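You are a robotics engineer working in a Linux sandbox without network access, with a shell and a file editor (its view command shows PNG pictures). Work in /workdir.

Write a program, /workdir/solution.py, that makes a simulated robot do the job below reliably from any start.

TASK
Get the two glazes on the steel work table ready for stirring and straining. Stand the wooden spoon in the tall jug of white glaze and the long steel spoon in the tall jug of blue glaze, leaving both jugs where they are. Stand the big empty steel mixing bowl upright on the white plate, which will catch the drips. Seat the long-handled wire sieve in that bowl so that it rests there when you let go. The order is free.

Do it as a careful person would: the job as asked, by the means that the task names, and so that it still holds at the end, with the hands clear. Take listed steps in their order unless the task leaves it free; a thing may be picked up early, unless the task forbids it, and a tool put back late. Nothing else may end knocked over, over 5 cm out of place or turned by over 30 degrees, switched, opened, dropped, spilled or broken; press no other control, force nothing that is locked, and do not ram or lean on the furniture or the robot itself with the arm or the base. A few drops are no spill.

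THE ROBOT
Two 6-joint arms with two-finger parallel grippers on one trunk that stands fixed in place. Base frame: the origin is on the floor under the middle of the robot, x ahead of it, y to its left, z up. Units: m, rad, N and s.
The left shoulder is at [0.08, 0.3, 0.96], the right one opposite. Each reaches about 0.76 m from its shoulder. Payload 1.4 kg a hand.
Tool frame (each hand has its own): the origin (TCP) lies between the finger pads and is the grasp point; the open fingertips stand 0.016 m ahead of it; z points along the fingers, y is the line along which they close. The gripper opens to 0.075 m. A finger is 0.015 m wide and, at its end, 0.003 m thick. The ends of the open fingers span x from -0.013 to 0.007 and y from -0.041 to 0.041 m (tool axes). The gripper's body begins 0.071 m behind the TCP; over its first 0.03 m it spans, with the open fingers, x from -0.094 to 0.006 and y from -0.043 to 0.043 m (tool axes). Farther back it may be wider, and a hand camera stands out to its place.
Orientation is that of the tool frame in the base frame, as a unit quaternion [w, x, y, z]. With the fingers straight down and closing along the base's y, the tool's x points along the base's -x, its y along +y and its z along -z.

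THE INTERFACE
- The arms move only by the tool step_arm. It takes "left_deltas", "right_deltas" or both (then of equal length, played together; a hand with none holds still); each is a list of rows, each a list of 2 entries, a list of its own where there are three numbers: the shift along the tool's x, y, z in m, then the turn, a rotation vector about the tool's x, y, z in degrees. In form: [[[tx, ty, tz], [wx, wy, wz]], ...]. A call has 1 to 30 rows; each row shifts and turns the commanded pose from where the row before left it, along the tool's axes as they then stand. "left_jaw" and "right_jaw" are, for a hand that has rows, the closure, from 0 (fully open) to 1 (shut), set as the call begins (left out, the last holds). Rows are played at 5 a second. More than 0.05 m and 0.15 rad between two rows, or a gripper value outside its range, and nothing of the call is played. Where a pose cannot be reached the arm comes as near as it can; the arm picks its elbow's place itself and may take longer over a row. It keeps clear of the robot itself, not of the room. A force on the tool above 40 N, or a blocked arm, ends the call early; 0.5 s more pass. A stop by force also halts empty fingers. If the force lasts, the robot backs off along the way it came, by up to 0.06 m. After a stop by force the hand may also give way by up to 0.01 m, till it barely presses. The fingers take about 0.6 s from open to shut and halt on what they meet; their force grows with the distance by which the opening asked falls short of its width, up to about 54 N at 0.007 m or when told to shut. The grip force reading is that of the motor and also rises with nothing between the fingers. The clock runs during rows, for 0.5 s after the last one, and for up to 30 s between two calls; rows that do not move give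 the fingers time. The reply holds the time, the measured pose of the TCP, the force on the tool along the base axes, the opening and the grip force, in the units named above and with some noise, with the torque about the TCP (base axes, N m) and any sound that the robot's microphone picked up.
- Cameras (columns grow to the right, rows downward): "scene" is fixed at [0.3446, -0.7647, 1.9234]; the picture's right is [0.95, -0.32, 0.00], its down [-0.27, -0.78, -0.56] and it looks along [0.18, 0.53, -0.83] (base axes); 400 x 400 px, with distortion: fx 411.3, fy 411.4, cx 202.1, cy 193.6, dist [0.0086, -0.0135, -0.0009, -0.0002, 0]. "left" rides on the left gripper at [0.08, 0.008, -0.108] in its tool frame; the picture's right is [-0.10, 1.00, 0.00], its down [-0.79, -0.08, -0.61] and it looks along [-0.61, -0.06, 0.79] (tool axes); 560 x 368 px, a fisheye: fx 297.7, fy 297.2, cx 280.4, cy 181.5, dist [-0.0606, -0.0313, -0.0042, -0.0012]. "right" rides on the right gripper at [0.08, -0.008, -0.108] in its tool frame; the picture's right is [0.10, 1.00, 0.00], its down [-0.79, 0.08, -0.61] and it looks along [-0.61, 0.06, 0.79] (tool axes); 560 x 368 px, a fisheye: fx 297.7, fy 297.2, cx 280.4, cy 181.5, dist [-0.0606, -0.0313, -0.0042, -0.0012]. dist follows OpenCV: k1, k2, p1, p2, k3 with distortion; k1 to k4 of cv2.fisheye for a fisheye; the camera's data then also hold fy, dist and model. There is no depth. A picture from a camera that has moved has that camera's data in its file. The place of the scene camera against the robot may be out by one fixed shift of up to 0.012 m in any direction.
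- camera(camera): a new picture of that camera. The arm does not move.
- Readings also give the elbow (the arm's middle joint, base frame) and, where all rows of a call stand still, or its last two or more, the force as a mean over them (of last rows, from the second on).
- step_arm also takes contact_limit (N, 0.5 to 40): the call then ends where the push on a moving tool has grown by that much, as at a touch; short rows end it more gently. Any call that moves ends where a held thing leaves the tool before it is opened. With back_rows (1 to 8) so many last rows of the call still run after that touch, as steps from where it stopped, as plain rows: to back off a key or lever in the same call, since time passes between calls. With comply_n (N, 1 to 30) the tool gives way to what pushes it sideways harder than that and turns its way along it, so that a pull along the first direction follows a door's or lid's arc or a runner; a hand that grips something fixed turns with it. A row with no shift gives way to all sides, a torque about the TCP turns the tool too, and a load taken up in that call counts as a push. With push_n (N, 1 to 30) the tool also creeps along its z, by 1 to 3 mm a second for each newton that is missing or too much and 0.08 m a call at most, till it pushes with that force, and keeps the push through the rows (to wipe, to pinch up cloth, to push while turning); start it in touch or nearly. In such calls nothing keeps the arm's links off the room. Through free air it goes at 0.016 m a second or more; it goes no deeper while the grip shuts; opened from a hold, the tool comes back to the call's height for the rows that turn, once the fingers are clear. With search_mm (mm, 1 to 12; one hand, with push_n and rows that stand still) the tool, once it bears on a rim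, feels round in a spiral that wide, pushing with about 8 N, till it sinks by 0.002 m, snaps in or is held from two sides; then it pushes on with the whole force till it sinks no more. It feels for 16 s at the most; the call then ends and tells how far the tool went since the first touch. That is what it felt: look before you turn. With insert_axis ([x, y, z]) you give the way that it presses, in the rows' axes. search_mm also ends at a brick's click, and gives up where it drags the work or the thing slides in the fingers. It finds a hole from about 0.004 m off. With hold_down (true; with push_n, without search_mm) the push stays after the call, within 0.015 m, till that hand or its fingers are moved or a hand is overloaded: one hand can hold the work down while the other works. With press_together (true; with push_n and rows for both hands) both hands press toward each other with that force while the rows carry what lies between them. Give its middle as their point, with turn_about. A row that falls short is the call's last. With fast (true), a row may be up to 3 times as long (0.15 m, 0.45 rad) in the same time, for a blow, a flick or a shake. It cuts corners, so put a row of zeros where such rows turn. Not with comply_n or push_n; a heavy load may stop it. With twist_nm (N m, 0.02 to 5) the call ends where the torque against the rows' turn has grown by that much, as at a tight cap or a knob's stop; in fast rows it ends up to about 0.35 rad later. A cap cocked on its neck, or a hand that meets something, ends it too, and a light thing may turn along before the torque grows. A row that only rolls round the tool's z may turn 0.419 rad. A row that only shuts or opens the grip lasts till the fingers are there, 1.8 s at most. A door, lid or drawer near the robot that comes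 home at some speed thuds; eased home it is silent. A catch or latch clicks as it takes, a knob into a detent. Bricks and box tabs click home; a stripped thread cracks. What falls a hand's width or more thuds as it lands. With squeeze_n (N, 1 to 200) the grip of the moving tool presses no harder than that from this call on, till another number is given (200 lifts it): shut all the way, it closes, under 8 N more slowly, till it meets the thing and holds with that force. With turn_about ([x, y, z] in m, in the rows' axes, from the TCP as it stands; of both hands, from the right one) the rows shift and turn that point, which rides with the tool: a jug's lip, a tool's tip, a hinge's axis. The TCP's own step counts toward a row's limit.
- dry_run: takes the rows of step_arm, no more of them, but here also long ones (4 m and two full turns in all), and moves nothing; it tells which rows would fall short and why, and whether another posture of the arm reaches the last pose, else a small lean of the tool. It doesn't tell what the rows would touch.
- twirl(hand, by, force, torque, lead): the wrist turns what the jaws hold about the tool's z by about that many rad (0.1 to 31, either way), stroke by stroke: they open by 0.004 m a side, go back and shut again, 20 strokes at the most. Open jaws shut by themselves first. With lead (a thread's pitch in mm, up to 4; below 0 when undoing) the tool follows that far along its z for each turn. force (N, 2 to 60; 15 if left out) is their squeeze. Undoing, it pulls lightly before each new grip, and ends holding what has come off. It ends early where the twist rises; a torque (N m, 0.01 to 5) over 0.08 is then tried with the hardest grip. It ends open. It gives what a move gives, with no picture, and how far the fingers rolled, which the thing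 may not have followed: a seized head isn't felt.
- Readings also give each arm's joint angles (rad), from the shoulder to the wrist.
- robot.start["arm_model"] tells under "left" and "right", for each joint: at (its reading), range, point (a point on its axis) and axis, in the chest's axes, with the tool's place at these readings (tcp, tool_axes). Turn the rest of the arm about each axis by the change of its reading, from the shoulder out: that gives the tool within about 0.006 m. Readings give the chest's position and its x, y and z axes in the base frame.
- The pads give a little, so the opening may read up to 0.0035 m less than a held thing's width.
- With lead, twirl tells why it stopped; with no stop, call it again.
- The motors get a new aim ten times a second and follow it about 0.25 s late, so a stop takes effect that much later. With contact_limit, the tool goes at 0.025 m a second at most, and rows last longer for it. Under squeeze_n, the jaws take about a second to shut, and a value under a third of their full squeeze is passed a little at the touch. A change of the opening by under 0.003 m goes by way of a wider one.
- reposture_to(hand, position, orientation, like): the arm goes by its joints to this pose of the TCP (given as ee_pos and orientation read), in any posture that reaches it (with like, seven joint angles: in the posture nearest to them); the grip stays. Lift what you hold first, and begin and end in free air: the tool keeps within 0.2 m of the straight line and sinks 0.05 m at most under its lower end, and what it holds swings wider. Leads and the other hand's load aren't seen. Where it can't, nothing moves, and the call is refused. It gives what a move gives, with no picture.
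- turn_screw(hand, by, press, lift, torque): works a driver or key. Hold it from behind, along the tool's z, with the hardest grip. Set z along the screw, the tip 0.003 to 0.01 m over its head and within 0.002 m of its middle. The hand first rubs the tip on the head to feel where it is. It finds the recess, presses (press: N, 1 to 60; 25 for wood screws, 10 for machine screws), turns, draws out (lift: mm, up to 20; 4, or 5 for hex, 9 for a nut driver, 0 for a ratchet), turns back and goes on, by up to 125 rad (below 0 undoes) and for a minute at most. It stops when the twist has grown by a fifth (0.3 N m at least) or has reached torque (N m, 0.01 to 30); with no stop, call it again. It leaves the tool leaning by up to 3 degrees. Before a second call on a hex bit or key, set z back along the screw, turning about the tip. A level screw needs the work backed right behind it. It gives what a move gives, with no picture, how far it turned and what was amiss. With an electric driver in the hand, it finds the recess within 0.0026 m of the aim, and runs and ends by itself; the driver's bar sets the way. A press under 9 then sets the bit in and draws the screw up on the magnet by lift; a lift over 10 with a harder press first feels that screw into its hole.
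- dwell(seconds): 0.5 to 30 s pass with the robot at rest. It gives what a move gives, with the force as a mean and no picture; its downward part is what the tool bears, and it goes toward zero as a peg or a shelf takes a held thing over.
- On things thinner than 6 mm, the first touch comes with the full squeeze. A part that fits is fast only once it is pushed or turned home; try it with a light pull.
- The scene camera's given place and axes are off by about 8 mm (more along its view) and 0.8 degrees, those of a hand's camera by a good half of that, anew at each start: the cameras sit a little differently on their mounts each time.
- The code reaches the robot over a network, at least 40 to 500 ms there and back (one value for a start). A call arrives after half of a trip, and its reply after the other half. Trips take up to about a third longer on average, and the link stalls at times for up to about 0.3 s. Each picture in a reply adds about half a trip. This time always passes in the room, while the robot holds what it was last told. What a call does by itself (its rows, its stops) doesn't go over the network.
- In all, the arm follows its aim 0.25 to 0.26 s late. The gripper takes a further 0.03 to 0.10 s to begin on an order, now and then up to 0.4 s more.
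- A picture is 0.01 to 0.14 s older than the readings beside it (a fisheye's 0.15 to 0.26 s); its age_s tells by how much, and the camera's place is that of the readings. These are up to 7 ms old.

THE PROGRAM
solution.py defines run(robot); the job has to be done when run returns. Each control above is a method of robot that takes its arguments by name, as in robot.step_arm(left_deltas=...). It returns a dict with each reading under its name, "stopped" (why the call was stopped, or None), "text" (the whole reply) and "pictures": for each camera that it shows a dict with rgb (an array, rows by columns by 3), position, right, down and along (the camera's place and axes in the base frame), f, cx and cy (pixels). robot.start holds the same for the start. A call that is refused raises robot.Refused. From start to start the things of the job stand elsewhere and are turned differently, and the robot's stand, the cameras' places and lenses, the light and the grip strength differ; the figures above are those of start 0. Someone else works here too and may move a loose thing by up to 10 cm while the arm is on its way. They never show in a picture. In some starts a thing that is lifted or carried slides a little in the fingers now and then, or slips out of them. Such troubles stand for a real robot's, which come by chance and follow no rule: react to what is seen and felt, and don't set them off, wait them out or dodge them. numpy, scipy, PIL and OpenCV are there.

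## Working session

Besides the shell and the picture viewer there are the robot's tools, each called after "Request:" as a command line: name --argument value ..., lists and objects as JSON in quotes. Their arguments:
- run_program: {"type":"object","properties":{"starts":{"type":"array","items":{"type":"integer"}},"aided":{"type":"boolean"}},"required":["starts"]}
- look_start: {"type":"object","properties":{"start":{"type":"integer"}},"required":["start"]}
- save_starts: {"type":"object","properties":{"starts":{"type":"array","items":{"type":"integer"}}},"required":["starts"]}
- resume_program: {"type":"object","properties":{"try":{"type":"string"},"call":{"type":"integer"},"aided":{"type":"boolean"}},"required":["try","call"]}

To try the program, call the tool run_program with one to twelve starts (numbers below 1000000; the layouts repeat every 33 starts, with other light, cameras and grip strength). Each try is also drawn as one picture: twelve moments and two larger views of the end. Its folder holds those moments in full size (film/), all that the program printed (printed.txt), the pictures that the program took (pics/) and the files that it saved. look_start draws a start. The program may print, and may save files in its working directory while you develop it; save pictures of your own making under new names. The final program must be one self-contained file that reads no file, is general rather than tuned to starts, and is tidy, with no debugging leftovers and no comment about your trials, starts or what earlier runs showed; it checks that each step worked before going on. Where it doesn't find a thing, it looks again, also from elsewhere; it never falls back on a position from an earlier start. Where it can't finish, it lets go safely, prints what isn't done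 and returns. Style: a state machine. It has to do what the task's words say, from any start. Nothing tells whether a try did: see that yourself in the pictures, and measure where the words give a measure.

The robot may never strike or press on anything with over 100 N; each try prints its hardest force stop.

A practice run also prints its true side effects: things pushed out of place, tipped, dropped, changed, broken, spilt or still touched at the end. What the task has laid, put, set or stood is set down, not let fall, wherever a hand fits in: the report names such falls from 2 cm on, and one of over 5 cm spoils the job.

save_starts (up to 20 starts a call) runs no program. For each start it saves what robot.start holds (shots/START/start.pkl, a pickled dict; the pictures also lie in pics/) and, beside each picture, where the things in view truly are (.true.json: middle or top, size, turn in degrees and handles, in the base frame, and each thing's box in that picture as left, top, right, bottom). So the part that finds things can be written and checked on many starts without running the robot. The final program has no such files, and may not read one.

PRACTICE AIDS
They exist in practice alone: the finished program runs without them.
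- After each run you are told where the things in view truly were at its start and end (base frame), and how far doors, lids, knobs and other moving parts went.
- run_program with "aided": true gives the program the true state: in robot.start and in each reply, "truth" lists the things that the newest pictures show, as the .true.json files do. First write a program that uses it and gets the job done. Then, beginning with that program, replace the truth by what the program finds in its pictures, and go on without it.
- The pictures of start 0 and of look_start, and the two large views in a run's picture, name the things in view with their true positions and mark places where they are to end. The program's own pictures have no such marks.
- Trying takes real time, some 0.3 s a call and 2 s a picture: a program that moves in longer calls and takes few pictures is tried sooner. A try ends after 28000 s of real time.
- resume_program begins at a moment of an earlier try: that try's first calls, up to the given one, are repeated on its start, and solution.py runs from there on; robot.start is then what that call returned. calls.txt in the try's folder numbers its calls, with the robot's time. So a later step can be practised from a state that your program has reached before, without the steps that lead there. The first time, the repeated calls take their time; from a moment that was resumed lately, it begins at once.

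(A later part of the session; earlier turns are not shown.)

```bash
cd /workdir/dev; wc -l *.py; cat mkd.sh; cat core.py shapes.py
```

```text
    20 a.py
    74 a1.py
    91 a2.py
    13 aid.py
   139 arm.py
    36 arm0.py
     8 b.py
    28 b_stand.py
    59 ba.py
    48 ba2.py
    15 c.py
    38 cam.py
    20 common.py
   152 core.py
    20 d.py
    89 dbg.py
    63 dv.py
     4 e.py
    13 e1.py
    20 e2.py
    15 e3.py
    33 e4.py
    19 e5.py
   136 eyes.py
    33 f.py
    34 f2.py
    40 g.py
    22 g2.py
    26 g3.py
    29 g4.py
    15 h.py
    18 h1.py
    15 h2.py
    13 h3.py
    19 h4.py
     8 i.py
    22 j.py
   286 job.py
    20 k.py
    55 kin.py
    15 l.py
    41 lib.py
    45 lib0.py
    12 mm.py
     6 mont.py
   149 outl.py
    18 p1.py
    12 p2.py
   198 plan.py
    19 probe_dry.py
   145 shapes.py
    10 t.py
     2 t1.py
    15 t2.py
    26 t3.py
    24 t3b.py
    10 t4.py
    18 t5.py
    25 v1.py
    15 v2.py
    12 v3.py
    17 v4.py
    18 v5.py
    16 v6.py
    17 v7.py
   160 vis.py
   150 vis0.py
  3003 total
#!/bin/bash
cd /workdir/dev; ./mk.sh core.py shapes.py vis.py outl.py eyes.py arm.py plan.py job.py "$@"
import collections
import copy
import enum
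import itertools

import cv2
import numpy as np
from scipy.spatial.transform import Rotation

UP = np.array([0.0, 0.0, 1.0])
TABLE = 0.90
OPEN = 0.075


def rot(vector):
    return Rotation.from_rotvec(np.reshape(vector, (-1, 3))).as_matrix().reshape(*np.shape(vector), 3)


def rotvec(matrix):
    return Rotation.from_matrix(matrix).as_rotvec()


def unit(v):
    return v / (np.linalg.norm(v, axis=-1, keepdims=True) + 1e-12)


def dot(a, b):
    return np.sum(a * b, axis=-1)


def heading(angle):
    angle = np.asarray(angle, float)
    return np.stack([np.cos(angle), np.sin(angle), np.zeros_like(angle)], -1)


def bearing(v):
    return np.arctan2(v[..., 1], v[..., 0])


def pose(position, axes):
    position, axes = np.asarray(position, float), np.asarray(axes, float)
    out = np.zeros(np.broadcast_shapes(position.shape[:-1], axes.shape[:-2]) + (4, 4))
    out[..., :3, :3], out[..., :3, 3], out[..., 3, 3] = axes, position, 1.0
    return out


def apply(frame, points):
    return points @ np.swapaxes(frame[..., :3, :3], -1, -2) + frame[..., None, :3, 3]


def shifted(frame, by):
    out = np.array(frame)
    out[..., :3, 3] += by
    return out


def blend(a, b, t):
    turn = rotvec(a[:3, :3].T @ b[:3, :3])
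    return pose(a[:3, 3] + np.outer(t, b[:3, 3] - a[:3, 3]), a[:3, :3] @ rot(np.outer(t, turn)))


def camera_pose(picture):
    axes = np.column_stack([picture["right"], picture["down"], picture["along"]])
    return pose(picture["position"], rot(rotvec(axes)))


class Kinematics:
    """A posture is (azimuth, lean, bend, wrist, swing, roll), shoulder to hand."""

    def __init__(self, start, hand):
        model, used = start["arm_model"][hand], [0, 1, 3, 4, 5, 6]
        points = np.array(model["point"])[used] + start["chest position"]
        axes = np.array(model["axis"])[used]
        self.home = pose(np.add(model["tcp"], start["chest position"]),
                         rot(rotvec(np.transpose(model["tool_axes"]))))
        along = np.linalg.lstsq(np.column_stack([axes[4], -axes[5]]), points[5] - points[4], rcond=None)[0]
        centre = points[4] + along[0] * axes[4]
        self.base = np.array([points[0, 0], points[0, 1], points[1, 2]])
        self.links = np.linalg.norm(np.diff([self.base, *points[1:4], centre], axis=0), axis=1)
        self.reach = self.home[:3, :3].T @ (self.home[:3, 3] - centre)
        side = np.sign(axes[0, 2])
        signs = np.array([side, 1, 1, 1, -side, side])
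        ends = (np.array(model["range"])[used].T - np.array(model["at"])[used]) * signs
        self.low, self.high = np.sort(ends, axis=0) + self.inverse(self.home)[0]

    @staticmethod
    def tool_axes(azimuth, pitch, swing, roll):
        out, pitch, swing, roll = heading(azimuth), *(np.asarray(a)[..., None] for a in (pitch, swing, roll))
        z = np.cos(swing) * (np.sin(pitch) * out - np.cos(pitch) * UP) + np.sin(swing) * np.cross(UP, out)
        x0 = -np.cos(pitch) * out - np.sin(pitch) * UP
        x = np.cos(roll) * x0 + np.sin(roll) * np.cross(z, x0)
        return np.stack([x, np.cross(z, x), z], -1)

    def joints(self, q):
        """Shoulder, elbow, wrist and the point where the hand swings."""
        out = heading(q[..., 0])[..., None, :]
        angles = np.cumsum(q[..., 1:4], -1)[..., None]
        steps = self.links[1:, None] * (np.sin(angles) * out + np.cos(angles) * UP)
        return self.base + np.cumsum(np.concatenate([self.links[0] * out, steps], -2), -2)

    def forward(self, q):
        axes = self.tool_axes(q[..., 0], np.pi - q[..., 1:4].sum(-1), q[..., 4], q[..., 5])
        return pose(self.joints(q)[..., 3, :] + axes @ self.reach, axes)

    def inverse(self, frame):
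        """The posture for a pose, and the reach that is left over (m)."""
        offset, upper, fore, short = self.links
        centre = frame[..., :3, 3] - frame[..., :3, :3] @ self.reach - self.base
        azimuth = bearing(centre)
        out, x, z = heading(azimuth), frame[..., :3, 0], frame[..., :3, 2]
        pitch = np.arctan2(dot(z, out), -z[..., 2])
        swing = np.arcsin(np.clip(dot(z, np.cross(UP, out)), -1, 1))
        ahead = dot(centre, out) - offset - short * np.sin(pitch)
        above = centre[..., 2] + short * np.cos(pitch)
        span = np.hypot(ahead, above)
        bend = np.arccos(np.clip((span ** 2 - upper ** 2 - fore ** 2) / (2 * upper * fore), -1, 1))
        lean = np.arctan2(ahead, above) - np.arctan2(fore * np.sin(bend), upper + fore * np.cos(bend))
        x0 = -np.cos(pitch)[..., None] * out - np.sin(pitch)[..., None] * UP
        roll = np.arctan2(dot(np.cross(x0, x), z), dot(x0, x))
        q = np.stack([azimuth, lean, bend, np.pi - pitch - lean - bend, swing, roll], -1)
        return q, upper + fore - span

    def aim(self, azimuth, radius, height, pitch, swing, roll):
        """The pose with the TCP at this place round the base; angles in degrees."""
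        azimuth, *angles = np.radians([azimuth, pitch, swing, roll])
        aside = (self.tool_axes(0.0, *angles) @ self.reach)[1]
        place = self.base * [1, 1, 0] + radius * heading(azimuth) + height * UP
        return pose(place, self.tool_axes(azimuth - np.arcsin(aside / radius), *angles))


def maximise(score, start, spread, rounds=8, count=120):
    """Cross-entropy search; score takes many parameter rows at once."""
    random = np.random.default_rng(0)
    mean, cover = np.array(start, float), np.diag(np.square(spread))
    for _ in range(rounds):
        rows = np.vstack([mean, random.multivariate_normal(mean, cover, count)])
        best = rows[np.argsort(-score(rows))[:count // 6]]
        cover = 0.75 * (best - mean).T @ (best - mean) / len(best) + 0.15 * cover
        mean = best.mean(0)
    return mean


def grid(*values):
    return [a.ravel() for a in np.meshgrid(*values, indexing="ij")]


def turned(axis, degrees):
    return pose(np.zeros(3), rot(np.radians(degrees)[..., None] * np.eye(3)[axis]))


def moved(x, y, z):
    return pose(np.stack(np.broadcast_arrays(x, y, z), -1), np.eye(3))


def box_corners(xs, ys, zs):
    return np.array(list(itertools.product(xs, ys, zs)), float)


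def chain(points):
    points = np.asarray(points, float)
    return np.stack([points[:-1], points[1:]], 1)


def ring(radius, height, count=48):
    return chain(radius * heading(np.linspace(0, 2 * np.pi, count + 1)) + height * UP)


def balls_along(a, b, radius, gap=0.02):
    count = int(np.linalg.norm(np.subtract(b, a)) / gap) + 2
    return np.linspace(np.append(a, radius), np.append(b, radius), count)


def signed_corner(a, b):
    return np.hypot(np.maximum(a, 0), np.maximum(b, 0)) + np.minimum(np.maximum(a, b), 0)


class Shape:
    """A round wall (radius, height pairs) and rods (end, end, radius), standing at the origin."""

    def __init__(self, wall=(), rods=()):
        self.wall, self.rods = np.reshape(wall, (-1, 2)), rods
        rings = [np.insert(ring(r, z, int(r / 0.006) + 1)[:, 0], 3, 0.0, 1) for r, z in wall]
        self.balls = np.vstack(rings + [balls_along(*rod) for rod in rods])
        self.radius = (np.linalg.norm(self.balls[:, :2], axis=1) + self.balls[:, 3]).max()
        self.top = (self.balls[:, 2] + self.balls[:, 3]).max()

    def distance(self, points, hollow):
        out = np.ones(len(points))
        if len(self.wall):
            beside = np.hypot(points[:, 0], points[:, 1]) - np.interp(points[:, 2], *self.wall.T[::-1])
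            out = signed_corner(abs(beside) if hollow else beside, points[:, 2] - self.wall[-1, 1])
        for a, b, radius in self.rods:
            way, offset = np.subtract(b, a), points - a
            along = np.clip(offset @ way / (way @ way), 0, 1)
            out = np.minimum(out, np.linalg.norm(offset - along[:, None] * way, axis=1) - radius)
        return out


def spoon_shape(length, width):
    end = length / 2
    head = [((end - 0.06, y, 0.01), (end - 0.025, y, 0.01), 0.01) for y in (0.01 - width / 2, width / 2 - 0.01)]
    return Shape(rods=[((0.006 - end, 0, 0.008), (end - 0.006, 0, 0.008), 0.006)] + head)


def jug_shape(radius):
    handle = [((-0.096, 0, 0.05), (-0.096, 0, 0.178), 0.01), ((-0.096, 0, 0.178), (-0.07, 0, 0.183), 0.008)]
    return Shape([(radius - 0.01, 0.0), (radius, 0.203)], handle + [((0.066, 0, 0.18), (0.076, 0, 0.198), 0.005)])


BOWL, PLATE, SIEVE = "mixing bowl", "plate", "sieve"
WOODEN, STEEL, WHITE, BLUE = "wooden spoon", "steel spoon", "white jug", "blue jug"
TARGET = {BOWL: PLATE, WOODEN: WHITE, STEEL: BLUE, SIEVE: BOWL}
LENGTH = {WOODEN: 0.299, STEEL: 0.268}
SHAPES = {
    BOWL: Shape([(0.058, 0.0), (0.097, 0.04), (0.117, 0.085), (0.127, 0.125)]),
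    PLATE: Shape([(0.07, 0.0), (0.128, 0.026)]),
    SIEVE: Shape([(0.035, 0.0), (0.072, 0.035), (0.087, 0.085)],
                 [((0.085, y, 0.072), (0.232, y, 0.056), 0.003) for y in (-0.011, 0.011)]
                 + [((-0.108, -0.012, 0.091), (-0.108, 0.012, 0.091), 0.004)]),
    WOODEN: spoon_shape(LENGTH[WOODEN], 0.048),
    STEEL: spoon_shape(LENGTH[STEEL], 0.057),
    WHITE: jug_shape(0.068),
    BLUE: jug_shape(0.065),
}
SEAT = moved(0.045, 0, 0.017) @ turned(1, -23.0)
BOTTLE = Shape([(0.021, 0.0), (0.021, 0.085), (0.014, 0.1), (0.014, 0.116)])


def hand_balls(opening):
    """Balls (x, y, z, radius) that make up the hand, in the tool frame."""
    finger = []
    for z in (0.014, 0.0, -0.015, -0.03, -0.045, -0.06):
        radius = 0.002 + 0.13 * (0.014 - z)
        y, back = opening / 2 + radius, -0.013 - 0.93 * (0.016 - z)
        finger.append(balls_along((0.007 - radius, y, z), (back + radius, y, z), radius, 0.025))
    finger = np.vstack(finger)
    corners = box_corners((-0.089, 0.001), (-0.038, 0.038), (-0.076,))[[0, 1, 3, 2, 0]]
    body = [balls_along(a, b, 0.005, 0.025)[1:] for a, b in chain(corners)]
    rear = np.insert(box_corners((-0.069, -0.019), (-0.02, 0.02), (-0.096,)), 3, 0.025, 1)
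    wrist = balls_along((-0.044, 0, -0.13), (-0.044, 0, -0.19), 0.036, 0.04)
    camera = [*balls_along((0.02, 0, -0.12), (0.06, 0, -0.12), 0.008, 0.025), (0.088, 0, -0.12, 0.023)]
    return np.vstack([finger, finger * [1, -1, 1, 1], *body, rear, wrist, camera])


HAND_BODY = hand_balls(OPEN)[hand_balls(OPEN)[:, 2] < -0.07]


class Room:
    """What is known to stand on the table, and how far points keep clear of it."""

    CLUTTER = 0.15

    def __init__(self):
        self.things, self.doubtful, self.bottles, self.cleared = {}, set(), [], {}

    def place(self, name, frame):
        self.things[name] = frame
        self.doubtful.discard(name)
        self.cleared.setdefault(name, (frame[:2, 3], SHAPES[name].radius + 0.025))

    def resting(self, name, frame):
        """The frame, raised if this is the bowl and it stands on the plate."""
        on_plate = name == BOWL and PLATE in self.things and np.linalg.norm((frame - self.things[PLATE])[:2, 3]) < 0.1
        return shifted(frame, 0.005 * on_plate * UP)

    def settled(self, name):
        """Whether this thing was last seen where the task wants it."""
        if name in self.doubtful or name not in self.things or TARGET[name] not in self.things:
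            return False
        frame, target = self.things[name], self.things[TARGET[name]]
        point, within = {BOWL: (0.0, 0.025), SIEVE: (0.06 * UP, 0.05)}.get(name, ((0.05, 0, 0), 0.065))
        off = apply(frame, np.zeros((1, 3)) + point)[0] - target[:3, 3]
        return np.linalg.norm(off[:2]) < within and (name not in LENGTH or frame[2, 0] < -0.7)

    def front(self):
        """How near to the robot the table surely reaches."""
        return min(self.things[jug][0, 3] for jug in (WHITE, BLUE)) - 0.04

    def clearance(self, points, radii, skip=(), hollow=()):
        """Points are (..., n, 3). Things farther than 0.06 m don't count."""
        flat, radii = points.reshape(-1, 3), np.broadcast_to(radii, points.shape[:-1]).ravel()
        out = np.full(len(flat), 0.06)
        solids = [(SHAPES[n], frame, n in hollow) for n, frame in self.things.items() if n not in skip]
        for shape, frame, empty in solids + [(BOTTLE, frame, False) for frame in self.bottles]:
            balls, near = apply(frame, shape.balls[:, :3]), np.arange(len(flat))
            for axis in (2, 1, 0):
                low, high = balls[:, axis].min(), balls[:, axis].max()
                near = near[abs(flat[near, axis] - (low + high) / 2) < (high - low) / 2 + 0.07 + radii[near]]
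            local = (flat[near] - frame[:3, 3]) @ frame[:3, :3]
            out[near] = np.minimum(out[near], shape.distance(local, empty) - radii[near])
        low = flat[:, 2] - radii - TABLE
        near = np.flatnonzero(low < self.CLUTTER + 0.06)
        back = max([self.things[jug][0, 3] + 0.12 for jug in (WHITE, BLUE) if jug in self.things], default=0.0)
        free = np.max([back - flat[near, 0]] + [radius - np.linalg.norm(flat[near, :2] - centre, axis=1)
                                                for centre, radius in self.cleared.values()], axis=0)
        out[near] = np.minimum(out[near], signed_corner(free - radii[near] + 0.02, low[near] - self.CLUTTER))
        return out.reshape(points.shape[:-1])
```

```bash
cd /workdir/dev; cat vis.py outl.py
```

```text
def hand_parts(opening):
    """Corners of the convex parts of the gripper, in the tool frame."""
    half = opening / 2
    finger = np.vstack([box_corners((-0.006, 0.007), (half, half + 0.003), (0.016,)),
                        box_corners((-0.060, 0.007), (half, half + 0.024), (-0.055,)),
                        box_corners((-0.094, 0.007), (half, half + 0.024), (-0.075,))])
    return [finger, finger * [1, -1, 1], box_corners((-0.094, 0.006), (-0.043, 0.043), (-0.105, -0.068))]


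EDGE, WARM, BUSY = 0, 2, 3


def cue_field(rgb, free):
    """Per pixel: the edge's direction (as a doubled angle), warmth of colour, fine detail, and whether it counts."""
    smooth = cv2.GaussianBlur(rgb.astype(np.float32), (0, 0), 0.9)
    sharp = smooth - cv2.GaussianBlur(smooth, (0, 0), 5.0)
    gx, gy = (cv2.Sobel(sharp, cv2.CV_32F, *d, scale=1 / 8) for d in ((1, 0), (0, 1)))
    xx, yy, xy = (gx * gx).mean(2), (gy * gy).mean(2), (gx * gy).mean(2)
    contrast = cv2.GaussianBlur(xx + yy, (0, 0), 2.5) + 2.0
    light = np.log(smooth + 20)
    detail = light.mean(2) - cv2.GaussianBlur(light.mean(2), (0, 0), 2.0)
    detail = np.sqrt(cv2.GaussianBlur(detail * detail, (0, 0), 1.5))
    return np.dstack([(yy - xx) / contrast, -2 * xy / contrast, 2.5 * (light[..., 0] - light[..., 2]),
                      2.5 * detail / (detail + 0.04), np.ones_like(xx)]) * free[..., None]


CELLS = np.dstack([*np.meshgrid(np.arange(0.2, 0.95, 0.002), np.arange(-0.9, 0.9, 0.002)), np.full((900, 375), TABLE)])


class View:
    """One picture, with the lens and the camera's pose."""

    def __init__(self, picture):
        self.rgb, self.frame = np.asarray(picture["rgb"]), camera_pose(picture)
        self.focal = np.array([picture["f"], picture.get("fy", picture["f"])])
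        self.centre = np.array([picture["cx"], picture["cy"]])
        self.dist = np.array(picture.get("dist", np.zeros(5)), float)
        self.fisheye = picture.get("model") == "fisheye"
        self.free = np.zeros(self.rgb.shape[:2], np.uint8)
        self.free[3:-3, 3:-3] = 1
        if self.fisheye:
            rows, columns = np.indices(self.free.shape)
            self.free[np.hypot(columns - self.centre[0], rows - self.centre[1]) > 0.92 * self.focal[0]] = 0
        self.fields = {}

    def lens(self, local):
        x, y, z, k = local[..., 0], local[..., 1], local[..., 2], self.dist
        if self.fisheye:
            radius = np.hypot(x, y) + 1e-9
            angle = np.arctan2(radius, z)
            scale = angle * self.squeeze(angle) / radius
            flat = np.stack([x * scale, y * scale], -1)
        else:
            x, y = x / np.maximum(z, 1e-3), y / np.maximum(z, 1e-3)
            r2 = np.minimum(x * x + y * y, 1.5)
            scale = 1 + r2 * (k[0] + r2 * (k[1] + r2 * k[4]))
            flat = np.stack([x * scale + 2 * k[2] * x * y + k[3] * (r2 + 2 * x * x),
                             y * scale + 2 * k[3] * x * y + k[2] * (r2 + 2 * y * y)], -1)
        return flat * self.focal + self.centre

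    def squeeze(self, angle):
        a2, k = np.minimum(angle, 1.15) ** 2, self.dist
        return 1 + a2 * (k[0] + a2 * (k[1] + a2 * (k[2] + a2 * k[3])))

    def project(self, points):
        return self.lens((points - self.frame[:3, 3]) @ self.frame[:3, :3])

    def rays(self, pixels):
        """Unit rays of a fisheye's pixels, in the camera's axes."""
        flat = (np.asarray(pixels, float) - self.centre) / self.focal
        radius = np.linalg.norm(flat, axis=-1, keepdims=True) + 1e-9
        angle = radius
        for _ in range(15):
            angle = radius / self.squeeze(angle)
        return np.concatenate([flat * np.sin(angle) / radius, np.cos(angle)], -1)

    def without(self, parts, margin=2):
        """The view less what these convex parts hide."""
        hidden, view = np.zeros_like(self.free), copy.copy(self)
        for corners in parts:
            if (corners.mean(0) - self.frame[:3, 3]) @ self.frame[:3, 2] > 0:
                if len(corners) < 30:
                    corners = np.vstack([(corners[:, None] * t + corners * (1 - t)).reshape(-1, 3) for t in (0.25, 0.5)])
                cv2.fillConvexPoly(hidden, cv2.convexHull(np.int32(np.clip(self.project(corners), -3000, 3000))), 1)
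        view.free, view.fields = self.free & ~cv2.dilate(hidden, np.ones((2 * margin + 1,) * 2, np.uint8)), {}
        return view

    def shows(self, points):
        """The share of these points that is in view."""
        return self.sample(self.free, self.project(points)).mean()

    def sample(self, image, pixels):
        flat = np.clip(pixels, -50, 3000).astype(np.float32).reshape(-1, pixels.shape[-2], 2)
        return cv2.remap(image, flat, None, cv2.INTER_LINEAR).reshape(*pixels.shape[:-1], -1)

    def support(self, probes, frames, blur):
        """For each frame and probe: how well the picture bears the probe out, and how far it is in view."""
        if blur not in self.fields:
            self.fields[blur] = cv2.GaussianBlur(cue_field(self.rgb, self.free), (0, 0), blur)
        local, cue = np.linalg.inv(self.frame) @ frames, probes[:, 7]
        first, last = apply(local, probes[:, :3]), apply(local, probes[:, 3:6])
        a, b = self.lens(first), self.lens(last)
        dx, dy = np.moveaxis(unit(b - a), -1, 0)
        side = np.stack([-dy, dx], -1) * (2 * self.focal[0] * probes[:, 6] / np.linalg.norm(first + last, axis=-1))[..., None]
        edge = (cue == EDGE)[:, None]
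        one = self.sample(self.fields[blur], np.where(edge, (a + b) / 2 + side, a))
        two = self.sample(self.fields[blur], np.where(edge, (a + b) / 2 - side, b))
        both, step = (one + two) / 2, one * two[..., 4:] - two * one[..., 4:]
        weight = np.minimum(np.linalg.norm(b - a, axis=-1) / 3, 1)
        agree = np.select([cue == EDGE, cue == WARM], [both[..., 0] * (dx * dx - dy * dy) + both[..., 1] * 2 * dx * dy,
                                                      np.tanh(step[..., WARM])], step[..., BUSY])
        return agree * weight, np.where(cue == EDGE, both[..., 4], one[..., 4] * two[..., 4]) * weight

    def from_above(self, height):
        """The cues over the table's top, as if all in the picture lay at this height."""
        if ("above", height) not in self.fields:
            pixels = self.project(CELLS + height * UP)
            free = self.sample(self.free, pixels)[..., 0] & (np.linalg.norm(np.gradient(pixels, axis=0), axis=-1) > 0.4)
            field = cue_field(self.sample(cv2.GaussianBlur(self.rgb, (0, 0), 0.6), pixels), free)
            self.fields["above", height] = cv2.GaussianBlur(field, (0, 0), 1.8)[::2, ::2].copy()
        return self.fields["above", height]


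def feature_matches(views):
    """Rays to the same features in pairs of views: (view a, view b, ray a, ray b)."""
    sift, found = cv2.SIFT_create(contrastThreshold=0.015), []
    for view in views:
        points, codes = sift.detectAndCompute(cv2.cvtColor(view.rgb, cv2.COLOR_RGB2GRAY), view.free)
        found.append((view.rays([p.pt for p in points]), np.sqrt(codes / codes.sum(1, keepdims=True))))
    out = []
    for a, b in itertools.combinations(range(len(views)), 2):
        (rays_a, codes_a), (rays_b, codes_b) = found[a], found[b]
        gap = 1 - codes_a @ codes_b.T
        best, two = gap.argmin(1), np.partition(gap, 1, axis=1)
        good = (two[:, 0] < 0.64 * two[:, 1]) & (gap.argmin(0)[best] == np.arange(len(best)))
        out += [(a, b, rays_a[i], rays_b[best[i]]) for i in np.flatnonzero(good)]
    return [np.array(column) for column in zip(*out)]


def epipolar_errors(frames, matches):
    """By what angle the two rays of each match miss one another."""
    a, b, rays_a, rays_b = matches
    rays_a = np.einsum("nij,nj->ni", frames[a, :3, :3], rays_a)
    rays_b = np.einsum("nij,nj->ni", frames[b, :3, :3], rays_b)
    base = unit(frames[b, :3, 3] - frames[a, :3, 3])
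    across_a, across_b = np.cross(base, rays_a), np.cross(base, rays_b)
    return dot(across_a, rays_b) / np.sqrt(dot(across_a, across_a) + dot(across_b, across_b) + 1e-4)


def robust_fit(errors, start, spread, scales):
    """Gauss-Newton with a prior round zero and outliers weighted down."""
    x = np.array(start, float)
    for scale in np.repeat(scales, 3):
        now = errors(x)
        weight = 1 / (1 + (now / scale) ** 2) / scale
        slope = np.array([(errors(x + 1e-3 * step) - now) / 1e-3 for step in np.diag(spread)]).T * weight[:, None]
        x -= spread * np.linalg.solve(slope.T @ slope + np.eye(len(x)), slope.T @ (now * weight) + x / spread)
    return x


def wires(segments, radius=0.0, gap=0.012):
    """Probes (end, end, radius, cue) for edges along these segments, or on both sides of a wire of this radius."""
    pieces = np.vstack([chain(np.linspace(a, b, int(np.linalg.norm(b - a) / gap) + 2)) for a, b in segments])
    return np.column_stack([pieces.reshape(-1, 6), np.tile([radius, EDGE], (len(pieces), 1))])


def steps(cue, more, less):
    """Probes for pairs of points, of which the first shows more of the cue."""
    return np.column_stack([more, less, np.tile([0.0, cue], (len(more), 1))])


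def oval(centre, length, width, height):
    return ring(1.0, 0.0, 20)[[*range(9), *range(11, 20)]] * [length, width, 0] + [centre, 0, height]


def mirrored(points):
    return np.vstack([chain(points), chain(points) * [1, -1, 1]])


def spoon_looks(cue, edges, end, centre, length, width):
    axis = np.linspace((end + 0.006, 0, 0.005), (centre - length - 0.02, 0, 0.012), 14)
    head = oval(centre, 0.62 * length, 0.62 * width, 0.012)[:, 0]
    round_head = oval(centre, length + 0.018, width + 0.018, 0.005)[:, 0]
    return [edges, wires(oval(centre, length, width, 0.012), 0.0, 0.02), steps(cue, head, round_head),
            steps(cue, axis, axis + [0, 0.025, 0]), steps(cue, axis, axis - [0, 0.025, 0]),
            steps(cue, axis[[0, 0, 1, 1]], axis[[0, 1, 0, 1]] - [0.035, 0, 0])]


def sieve_looks():
    handle = mirrored([(0.085, 0.019, 0), (0.116, 0.0095, 0), (0.221, 0.012, 0), (0.229, 0.0085, 0), (0.232, 0, 0)])
    ear = mirrored([(-0.086, 0.014, 0), (-0.103, 0.012, 0), (-0.11, 0, 0)])
    parts = [*np.split(wires(ring(0.085, 0.0), 0.002), 2), np.vstack([wires(handle, 0.0018), wires(ear, 0.0015, 0.02)])]
    for part in parts:
        part[:, [2, 5]] = 0.079 - 0.1 * part[:, [0, 3]]
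    return parts


def jug_looks(radius, height, surface, level):
    return [*np.split(wires(ring(radius, height), 0.001), 2), *np.split(wires(ring(surface, level, 32), 0.0, 0.02), 2)]


class Looks:
    """Parts, each made of probes, by which a thing is known in pictures."""

    def __init__(self, parts):
        self.probes = np.vstack(parts)
        self.parts = np.repeat(np.eye(len(parts)), [len(part) for part in parts], 0)

    def evidence(self, views, frames, blur):
        """For each frame and part: how much speaks for it, and how much of it is in view."""
        points = apply(frames[::len(frames) // 8 + 1], self.probes[::3, :3])
        return sum((np.array(view.support(self.probes, frames, blur)) @ self.parts for view in views if view.shows(points)),
                   np.zeros((2, len(frames), self.parts.shape[1])))

    def match(self, views, frames, blur):
        agree, seen = self.evidence(views, frames, blur).sum(-1)
        return agree / (seen + 0.3 * len(self.probes))

    def belief(self, views, frames):
        """High only where all the parts show: about 0.5 and more for the thing itself."""
        agree, seen = self.evidence(views, frames, 1.5)
        return np.exp(np.log(np.maximum(agree / (seen + 0.6 * self.parts.sum(0)), 0) + 0.03).mean(-1))

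    def refine(self, views, place, spread, blurs=(4.0, 1.5, 1.5)):
        """The best of the frames place(row), for rows of about this spread round zero."""
        row, spread = np.zeros(len(spread)), np.array(spread, float)
        views = [view for view in views if view.shows(apply(place(row[None]), self.probes[:, :3])) > 0.05]
        for step, blur in enumerate(blurs if views else ()):
            row = maximise(lambda rows: self.match(views, place(rows), blur) - 0.01 * ((rows / spread) ** 2).sum(1),
                           row, spread / 2.5 ** step, 3, 12 * len(spread) + 18)
        return place(row[None])[0]

    def best_fit(self, views, frames, vary, spread, favour=1.0):
        """Refines each of the frames. Returns the best one and the belief in it; the first counts favour times."""
        frames = np.array([self.refine(views, vary(frame), spread) for frame in frames])
        beliefs = self.belief(views, frames)
        best = 0 if favour * beliefs[0] >= beliefs.max() else beliefs.argmax()
        return frames[best], beliefs[best]

    def best_few(self, views, frames, count=3):
        """The frames that match best, no two of them much alike."""
        scores, points, few = self.match(views, frames, 2.5), apply(frames, self.probes[::5, :3]), []
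        for _ in range(count):
            few.append(scores.argmax())
            scores[np.linalg.norm(points - points[few[-1]], axis=-1).max(1) < 0.02] = -np.inf
        return frames[few]

    def likely_places(self, views, yaws, count, allowed):
        """Frames on the table where the upper probes agree best with the views."""
        top = self.probes[self.probes[:, 2] > self.probes[:, 2].max() - 0.04]
        field = np.sum([view.from_above(round(top[:, 2].mean(), 2)) for view in views], 0)
        seen = field[..., 4:]
        field = np.dstack([field[..., :2] / np.sqrt(2 * seen + 2), field[..., 2:4] / (seen + 1e-3)])
        cells, cue, scores = CELLS[::2, ::2], np.int32(top[:, 7]), []
        for yaw in yaws:
            a, b = (apply(turned(2, yaw), ends) / 0.004 + 60 for ends in (top[:, :3], top[:, 3:6]))
            across = 2 * bearing(b - a)
            side = np.cross(unit(b - a), UP) * top[:, 6:7] / 0.004
            kernel = np.zeros((121, 121, 4), np.float32)
            for place, channel, weight in [((a + b) / 2 + sign * side, channel, 0.5 * (cue == EDGE) * wave(across))
                                           for sign in (1, -1) for channel, wave in enumerate((np.cos, np.sin))] + [
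                                               (a, cue, 1.0 * (cue != EDGE)), (b, cue, -1.0 * (cue != EDGE))]:
                np.add.at(kernel, (np.int32(place[:, 1] + 0.5), np.int32(place[:, 0] + 0.5), channel), weight)
            scores.append(sum(cv2.filter2D(field[..., i], -1, kernel[..., i]) for i in {0, 1, *cue}))
        scores, places = np.where(allowed(cells) & (seen[..., 0] > 0.5), scores, -np.inf), []
        for _ in range(count):
            turn, row, column = np.unravel_index(scores.argmax(), scores.shape)
            places.append(pose(cells[row, column], np.eye(3)) @ turned(2, yaws[turn]))
            alike = np.cos(np.radians(np.subtract(yaws, yaws[turn]))) > 0.9
            scores[alike, max(row - 10, 0):row + 11, max(column - 10, 0):column + 11] = -np.inf
        return places


def on_table(frame):
    return lambda rows: moved(rows[:, 0], rows[:, 1], 0) @ frame @ turned(2, rows[:, 2])


def nudged(pivot):
    """Shifts (m) and turns (degrees) a frame along and about the pivot's axes."""
    return lambda frame: lambda rows: pivot @ pose(rows[:, :3], rot(np.radians(rows[:, 3:]))) @ np.linalg.inv(pivot) @ frame


STEEL_HANDLE = [(-0.133, 0.002, 0.002), (-0.127, 0.008, 0.002), (-0.08, 0.008, 0.008), (0.05, 0.004, 0.018)]
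LOOKS = {
    BOWL: Looks([*np.split(wires(ring(0.1243, 0.122, 72), 0.0025), 4), wires(ring(0.057, 0.005, 16), 0.0, 0.03)]),
    PLATE: Looks([*np.split(wires(ring(0.1275, 0.025, 72)), 4), steps(BUSY, ring(0.1275, 0.025, 16)[:, 0], ring(0.05, 0.005, 16)[:, 0])]),
    BLUE: Looks(jug_looks(0.0644, 0.2, 0.056, 0.063) + np.split(steps(WARM, ring(0.12, 0.0, 12)[:, 0], ring(0.035, 0.063, 12)[:, 0]), 2)),
    WHITE: Looks(jug_looks(0.067, 0.204, 0.0615, 0.04)),
    SIEVE: Looks(sieve_looks()),
    WOODEN: Looks(spoon_looks(WARM, wires(chain([(-0.148, 0, 0.006), (0.064, 0, 0.008)]), 0.0055, 0.008), -0.149, 0.107, 0.044, 0.024)),
    STEEL: Looks(spoon_looks(BUSY, wires(mirrored(STEEL_HANDLE)), -0.134, 0.094, 0.04, 0.028)),
}
JUG_HANDLE = Looks([wires(chain([(-0.095, 0, 0.06), (-0.095, 0, 0.165)]), 0.006),
                    wires(chain([(-0.07, 0, 0.187), (-0.093, 0, 0.187)]), 0.002, 0.005),
                    wires(mirrored([(0.08, 0, 0.201), (0.056, 0.034, 0.201)]), 0.001, 0.005)])
BOTTLE_LOOKS = Looks([*np.split(wires(ring(0.014, 0.116, 16)), 2), wires(chain([(0, 0, 0.01), (0, 0, 0.08)]), 0.021),
                      wires(chain([(0, 0, 0.1), (0, 0, 0.116)]), 0.014, 0.005)])


def handle_parts(name, count):
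    """The edges of a spoon's handle in so many lengths, from its end."""
    probes = LOOKS[name].probes[LOOKS[name].parts[:, 0] > 0]
    return np.array_split(probes[np.argsort(probes[:, 0])], count)


HELD_LOOKS = {**LOOKS, STEEL: Looks([*handle_parts(STEEL, 2), wires(oval(0.094, 0.04, 0.028, 0.012))])}
STANDING_LOOKS = {name: Looks(handle_parts(name, 4)[:3]) for name in LENGTH}
```

```bash
cd /workdir/dev; cat eyes.py arm.py
```

```text
SURE = {BOWL: 0.45, BLUE: 0.28, PLATE: 0.52, SIEVE: 0.33, WHITE: 0.23, WOODEN: 0.53, STEEL: 0.62}


class Eyes:
    """Takes pictures and keeps the room in step with what they show."""

    def __init__(self, robot, arms, room):
        self.robot, self.arms, self.room = robot, arms, room
        self.corrections = collections.defaultdict(lambda: np.eye(4))

    def look(self, arm=None):
        """A new view from this arm's camera, or else from the scene camera."""
        camera = arm.hand if arm else "scene"
        picture = self.robot.camera(camera=camera)["pictures"][camera]
        view = arm.view(picture) if arm else View(picture)
        if not arm or arm.is_parked():
            view.frame = view.frame @ self.corrections[arm]
        return view.without([part for other in self.arms if other is not arm for part in other.outline()])

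    def watch(self):
        """Views from the scene camera and from the arms that are parked."""
        return [self.look(arm) for arm in (None, *self.arms) if not arm or arm.is_parked()]

    def align(self, arm=None):
        """Finds how the scene camera or a parked one truly sits, from the things already found. Returns its view."""
        view, parts = self.look(arm), []
        for name, frame in self.room.things.items():
            probes = LOOKS[name].probes
            parts.append(np.hstack([apply(frame, probes[:, :3]), apply(frame, probes[:, 3:6]), probes[:, 6:]]))
        looks, vary = Looks(parts), nudged(view.frame)
        pitch, yaw = grid(*[np.arange(-3, 3.1, 0.3)] * 2)
        guesses = looks.best_few([view], vary(np.eye(4))(np.column_stack([np.zeros((len(yaw), 3)), pitch, yaw, 0 * yaw])))
        spread = (0.003, 0.003, 0.003, 0.3, 0.3, 0.8) if arm else (0.006, 0.006, 0.012, 0.3, 0.3, 0.8)
        errors = np.array([looks.refine([view], vary(guess), spread, (3.0, 1.5, 1.5)) for guess in guesses])
        correction = np.linalg.inv(errors[looks.match([view], errors, 1.5).argmax()] @ view.frame) @ view.frame
        self.corrections[arm], view.frame, view.fields = correction, view.frame @ correction, {}
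        return view

    def unhidden(self, views, name):
        """The views less the other things that are tall enough to hide this one."""
        parts = [apply(frame, SHAPES[other].balls[:, :3]) for other, frame in self.room.things.items()
                 if other != name and SHAPES[other].top > SHAPES[name].top - 0.01 and other not in self.room.doubtful]
        return [view.without(parts) for view in views]

    def vacant(self, cells, radius, skip=()):
        """Where on the table the middle of something of this radius can be."""
        free = np.min([np.linalg.norm((cells - arm.base)[..., :2], axis=-1) for arm in self.arms], 0) < 0.76
        for name, frame in self.room.things.items():
            if name not in skip and name not in LENGTH and name not in self.room.doubtful:
                free &= np.linalg.norm(cells[..., :2] - frame[:2, 3], axis=-1) > SHAPES[name].wall[-1, 0] + radius - 0.03
        return free

    def search(self, name, views, within=np.inf):
        """Seeks the thing on the table, this near to where it was last."""
        looks, views, room = LOOKS[name], self.unhidden(views, name), self.room
        last = room.things.get(name, np.eye(4))[:2, 3]
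        radius = 0.0 if name in LENGTH else SHAPES[name].wall[-1, 0]

        def allowed(cells):
            return self.vacant(cells, radius, (name, TARGET.get(name))) & (np.linalg.norm(cells[..., :2] - last, axis=-1) < within)

        yaws = np.arange(0, 360, 5.0) if name in (SIEVE, WOODEN, STEEL) else [0.0]
        places = [room.resting(name, place) for place in looks.likely_places(views, yaws, 8, allowed)]
        frame, belief = looks.best_fit(views, places, on_table, (0.006, 0.006, 3))
        if belief < SURE[name]:
            return False
        if name in (WHITE, BLUE):
            frames = frame @ turned(2, np.arange(0, 360, 5.0))
            frame = frames[JUG_HANDLE.belief(views, frames).argmax()]
        room.place(name, frame)
        return True

    def search_bottles(self, views):
        places = BOTTLE_LOOKS.likely_places(views, [0.0], 10, lambda cells: self.vacant(cells, 0.07))
        frames = np.array([BOTTLE_LOOKS.refine(views, on_table(place), (0.005, 0.005, 1)) for place in places])
        self.room.bottles = list(frames[BOTTLE_LOOKS.belief(views, frames) > 0.38])

    def recheck(self, name, views):
        """The thing's frame if the views show it about where it was, and nowhere else more clearly; else None."""
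        looks, views, last = LOOKS[name], self.unhidden(views, name), self.room.things[name]
        x, y = grid(*[np.arange(-0.108, 0.11, 0.006)] * 2)
        frames = np.array([looks.refine(views, on_table(frame), (0.006, 0.006, 2 if name in TARGET else 0.1))
                           for frame in (last, *looks.best_few(views, moved(x, y, 0) @ last, 2))])
        agree, seen = looks.evidence(views, frames, 1.5).sum(-1)
        match = agree / (seen + 0.3 * len(looks.probes))
        elsewhere = np.linalg.norm((frames - last)[:, :3, 3], axis=1) > 0.02
        if agree[0] < 0.6 * SURE[name] * seen[0] - 2 or (elsewhere & (match > 1.15 * match[0] + 0.05)).any():
            return None
        return frames[0]

    def held(self, arm, name, grasp, views):
        """The grasp as it is now, or None if the views don't show the thing in the hand."""
        looks, tool, pinch = HELD_LOOKS[name], arm.tool(), moved(*grasp[:3, 3])
        frame = tool @ np.linalg.inv(grasp)
        if name == BOWL:
            x, y, yaw = grid(*[np.arange(-27, 28, 3.0)] * 2, (-6.0, 0.0, 6.0))
            frames = frame @ pinch @ turned(0, x) @ turned(1, y) @ turned(2, yaw) @ np.linalg.inv(pinch)
        else:
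            on_edge = name == STEEL and arm.reading("opening") < 0.006 and abs(grasp[1, 1]) > 0.7
            slide, pivot, roll = grid(np.arange(-0.04, 0.041, 0.01), np.arange(-45, 46, 2.5), (-90.0, 90.0) if on_edge else (0.0,))
            frames = tool @ turned(1, pivot) @ np.linalg.inv(grasp) @ pinch @ turned(0, roll) @ np.linalg.inv(pinch)
            frames = frames @ moved(slide, 0, 0)
        frame, belief = looks.best_fit(views, [frame, *looks.best_few(views, frames)], nudged(tool),
                                       (0.006, 0.005, 0.006, 3, 3, 3), 1.1)
        return np.linalg.inv(frame) @ tool if belief > 0.2 else None

    def standing(self, name, views):
        """Seeks this spoon in its jug."""
        looks, jug = STANDING_LOOKS[name], self.room.things[TARGET[name]]
        around, foot, roll = grid(np.arange(0, 360, 8.0), (-0.04, -0.02, 0.0, 0.02), np.arange(0, 180, 45.0))
        frames = (jug @ turned(2, around) @ moved(foot, 0, 0.008) @ turned(1, 90 + np.degrees((0.058 - foot) / 0.2))
                  @ turned(0, roll) @ moved(-LENGTH[name] / 2, 0, -0.008))
        frame, belief = looks.best_fit(views, looks.best_few(views, frames, 4),
                                       lambda frame: nudged(frame @ moved(-0.07, 0, 0.008))(frame),
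                                       (0.002, 0.005, 0.005, 25, 3, 3))
        if belief > 0.45:
            self.room.place(name, frame)

    def seated(self, views):
        """Seeks the sieve in the bowl."""
        looks, bowl = LOOKS[SIEVE], self.room.things[BOWL]
        frames = bowl @ turned(2, np.arange(0, 360, 4.0)) @ SEAT
        frame, belief = looks.best_fit(views, looks.best_few(views, frames),
                                       lambda frame: nudged(frame @ moved(0, 0, 0.08))(frame), (0.008, 0.008, 0.008, 6, 4, 3))
        if belief > 0.3:
            self.room.place(SIEVE, frame)

    def check(self, name, views):
        """Seeks the thing where the task wants it, in views of that place. It stays doubtful if it isn't seen."""
        self.room.doubtful.add(name)
        if name in LENGTH:
            self.standing(name, views)
        elif self.search(BOWL, views, 0.2) and name == SIEVE:
            self.seated(views)


class Setback(Exception):
    """A step did not go as planned."""


class Arm(Kinematics):
    """One arm. Postures are what the motors read; tool poses are where the hand truly is."""

    def __init__(self, robot, hand):
        super().__init__(robot.start, hand)
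        self.robot, self.hand, self.reply = robot, hand, robot.start
        self.command, self.jaw = self.home, OPEN
        self.turn_error = np.zeros(4)
        self.mount = self.built_mount = np.linalg.inv(self.home) @ camera_pose(robot.start["pictures"][hand])
        self.load = np.zeros((0, 4))
        side = np.sign(self.base[1])
        self.parked = np.radians([64 * side, 2, 52, 64, -68 * side, 64 * side])

    def reading(self, name):
        return self.reply[f"{self.hand}_{name}"]

    def measured(self):
        return pose(self.reading("ee_pos"), Rotation.from_quat(np.roll(self.reading("orientation"), -1)).as_matrix())

    def posture(self):
        return self.inverse(self.measured())[0]

    def tool_at(self, q):
        out, frame = heading(q[..., 0]), self.forward(q)
        lever = dot(frame[..., :3, 3] - 0.17 * frame[..., :3, 2] - self.joints(q)[..., 2, :], out)
        azimuth, pitch, swing, roll = self.turn_error
        axes = self.tool_axes(q[..., 0] + azimuth, np.pi - q[..., 1:4].sum(-1) + pitch - 0.12 * lever,
                              q[..., 4] + swing, q[..., 5] + roll)
        return pose(frame[..., :3, 3], axes)

    def tool(self):
        return self.tool_at(self.posture())

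    def outline(self):
        """Corners of the convex parts of the whole arm."""
        parts = hand_parts(self.reading("opening")) + [box_corners((0.0, 0.11), (-0.02, 0.02), (-0.135, -0.105))]
        ends = [*self.joints(self.posture()), apply(self.tool(), np.array([[-0.044, 0, -0.12]]))[0]]
        cube = box_corners(*[(-0.033, 0.033)] * 3)
        return [apply(self.tool(), part) for part in parts] + [np.vstack([a + cube, b + cube]) for a, b in chain(ends)]

    def view(self, picture):
        view = View(picture)
        view.posture = self.inverse(view.frame @ np.linalg.inv(self.built_mount))[0]
        view = view.without([apply(self.forward(view.posture), part) for part in hand_parts(self.reading("opening"))], 12)
        view.frame = self.tool_at(view.posture) @ self.mount
        return view

    def calibrate(self, views):
        """Finds how wrist and camera truly sit, from what the views have in common."""
        matches, postures = feature_matches(views), np.array([view.posture for view in views])

        def cameras(x):
            self.turn_error, self.mount = x[:4], pose(x[4:7], rot(x[7:])) @ self.built_mount
            return self.tool_at(postures) @ self.mount

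        spread = np.r_[np.radians([1, 3, 3, 3]), [0.004] * 3, [0.006] * 3]
        best = robust_fit(lambda x: epipolar_errors(cameras(x), matches), np.zeros(10), spread,
                          np.array([20, 12, 6, 3, 1.5, 1]) / 298)
        for view, frame in zip(views, cameras(best)):
            view.frame = frame

    def solve(self, frames):
        """Postures that bring the hand to these poses, and their room to the joints' ends (rad)."""
        q, slack = self.inverse(frames)
        for _ in range(2):
            read, true = self.forward(q), self.tool_at(q)
            axes = read[..., :3, :3] @ np.swapaxes(true[..., :3, :3], -1, -2) @ frames[..., :3, :3]
            q, slack = self.inverse(pose(frames[..., :3, 3] + read[..., :3, 3] - true[..., :3, 3], axes))
        return q, np.where(slack > 0, self.leeway(q), slack - 1)

    def leeway(self, q):
        return np.minimum(np.minimum(q - self.low, self.high - q).min(-1), (q[..., 2] - 0.2) / 2)

    def raised(self, q, height, elbow=0.0):
        """The posture after the shoulder has lifted the hand by about this much, with this share left to the elbow."""
        levers = dot(self.forward(q)[..., None, :3, 3] - self.joints(q)[..., :2, :], heading(q[..., :1]))
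        return q - (height * np.array([1 - elbow, elbow]) / np.maximum(levers, 0.1)) @ np.eye(6)[1:3]

    def balls(self, q, opening, load=None):
        """Centres and radii of the balls that make up hand, load and forearm."""
        local = np.vstack([hand_balls(opening), self.load if load is None else load])
        joints = self.joints(q)
        forearm = joints[..., 1:2, :] + np.linspace(0.4, 1, 4)[:, None] * (joints[..., 2:3, :] - joints[..., 1:2, :])
        return np.concatenate([apply(self.tool_at(q), local[:, :3]), forearm], -2), np.r_[local[:, 3], [0.04] * 4]

    def follow(self, postures, step=0.04, opening=None, rest=1, **options):
        """Moves through the postures, at most step metres a row. Returns why it stopped early, if it did."""
        corners = np.array([self.inverse(self.command)[0], *postures])
        fine = np.vstack([corners[:1]] + [np.linspace(a, b, 13)[1:] for a, b in chain(corners)])
        frames = self.forward(fine)
        moves = np.linalg.inv(frames[:-1]) @ frames[1:]
        effort = np.cumsum([0, *np.maximum(np.linalg.norm(moves[:, :3, 3], axis=1) / step,
                                           np.linalg.norm(rotvec(moves[:, :3, :3]), axis=1) / (3.2 * step))])
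        pace = np.ones(int(effort[-1]) + 2)
        pace[[0, -1]] = 0.5
        marks = np.cumsum(pace) / pace.sum() * effort[-1]
        frames = self.forward(np.column_stack([np.interp(marks, effort, joint) for joint in fine.T]))
        frames = np.array([self.command, *frames] + [frames[-1]] * rest)
        moves = np.linalg.inv(frames[:-1]) @ frames[1:]
        rows = np.stack([moves[:, :3, 3], np.degrees(rotvec(moves[:, :3, :3]))], 1).round(6).tolist()
        if opening is not None:
            self.jaw = opening
            options[f"{self.hand}_jaw"] = 1 - opening / OPEN
        for first in range(0, len(rows), 30):
            self.reply = self.robot.step_arm(**{f"{self.hand}_deltas": rows[first:first + 30]}, **options)
            short = next((key for key in self.reply if "out of reach" in key), None)
            if self.reply["stopped"] or short:
                self.command = self.measured()
                return self.reply["stopped"] or short
        self.command = frames[-1]
        return None

    def aimed(self):
        return self.inverse(self.command)[0]

    def is_parked(self):
        return abs(self.aimed() - self.parked).max() < 0.05

    def trimmed(self, q):
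        """What to command so that the joints, trailing as they do now, come to rest at q."""
        lag = np.clip(self.aimed() - self.posture(), -0.16, 0.16)
        return np.clip(q + lag, self.low + 0.01, self.high - 0.01)

    def settle(self, q, within=0.002):
        """Takes out what sag and friction have left between the hand and this posture."""
        for _ in range(3):
            miss = np.linalg.inv(self.forward(q)) @ self.measured()
            if np.linalg.norm(miss[:3, 3]) + 0.06 * np.linalg.norm(rotvec(miss[:3, :3])) < within:
                break
            self.follow([self.trimmed(q)], 0.008)

    def grip(self, opening):
        return self.follow([self.aimed()], opening=opening, rest=3)
```

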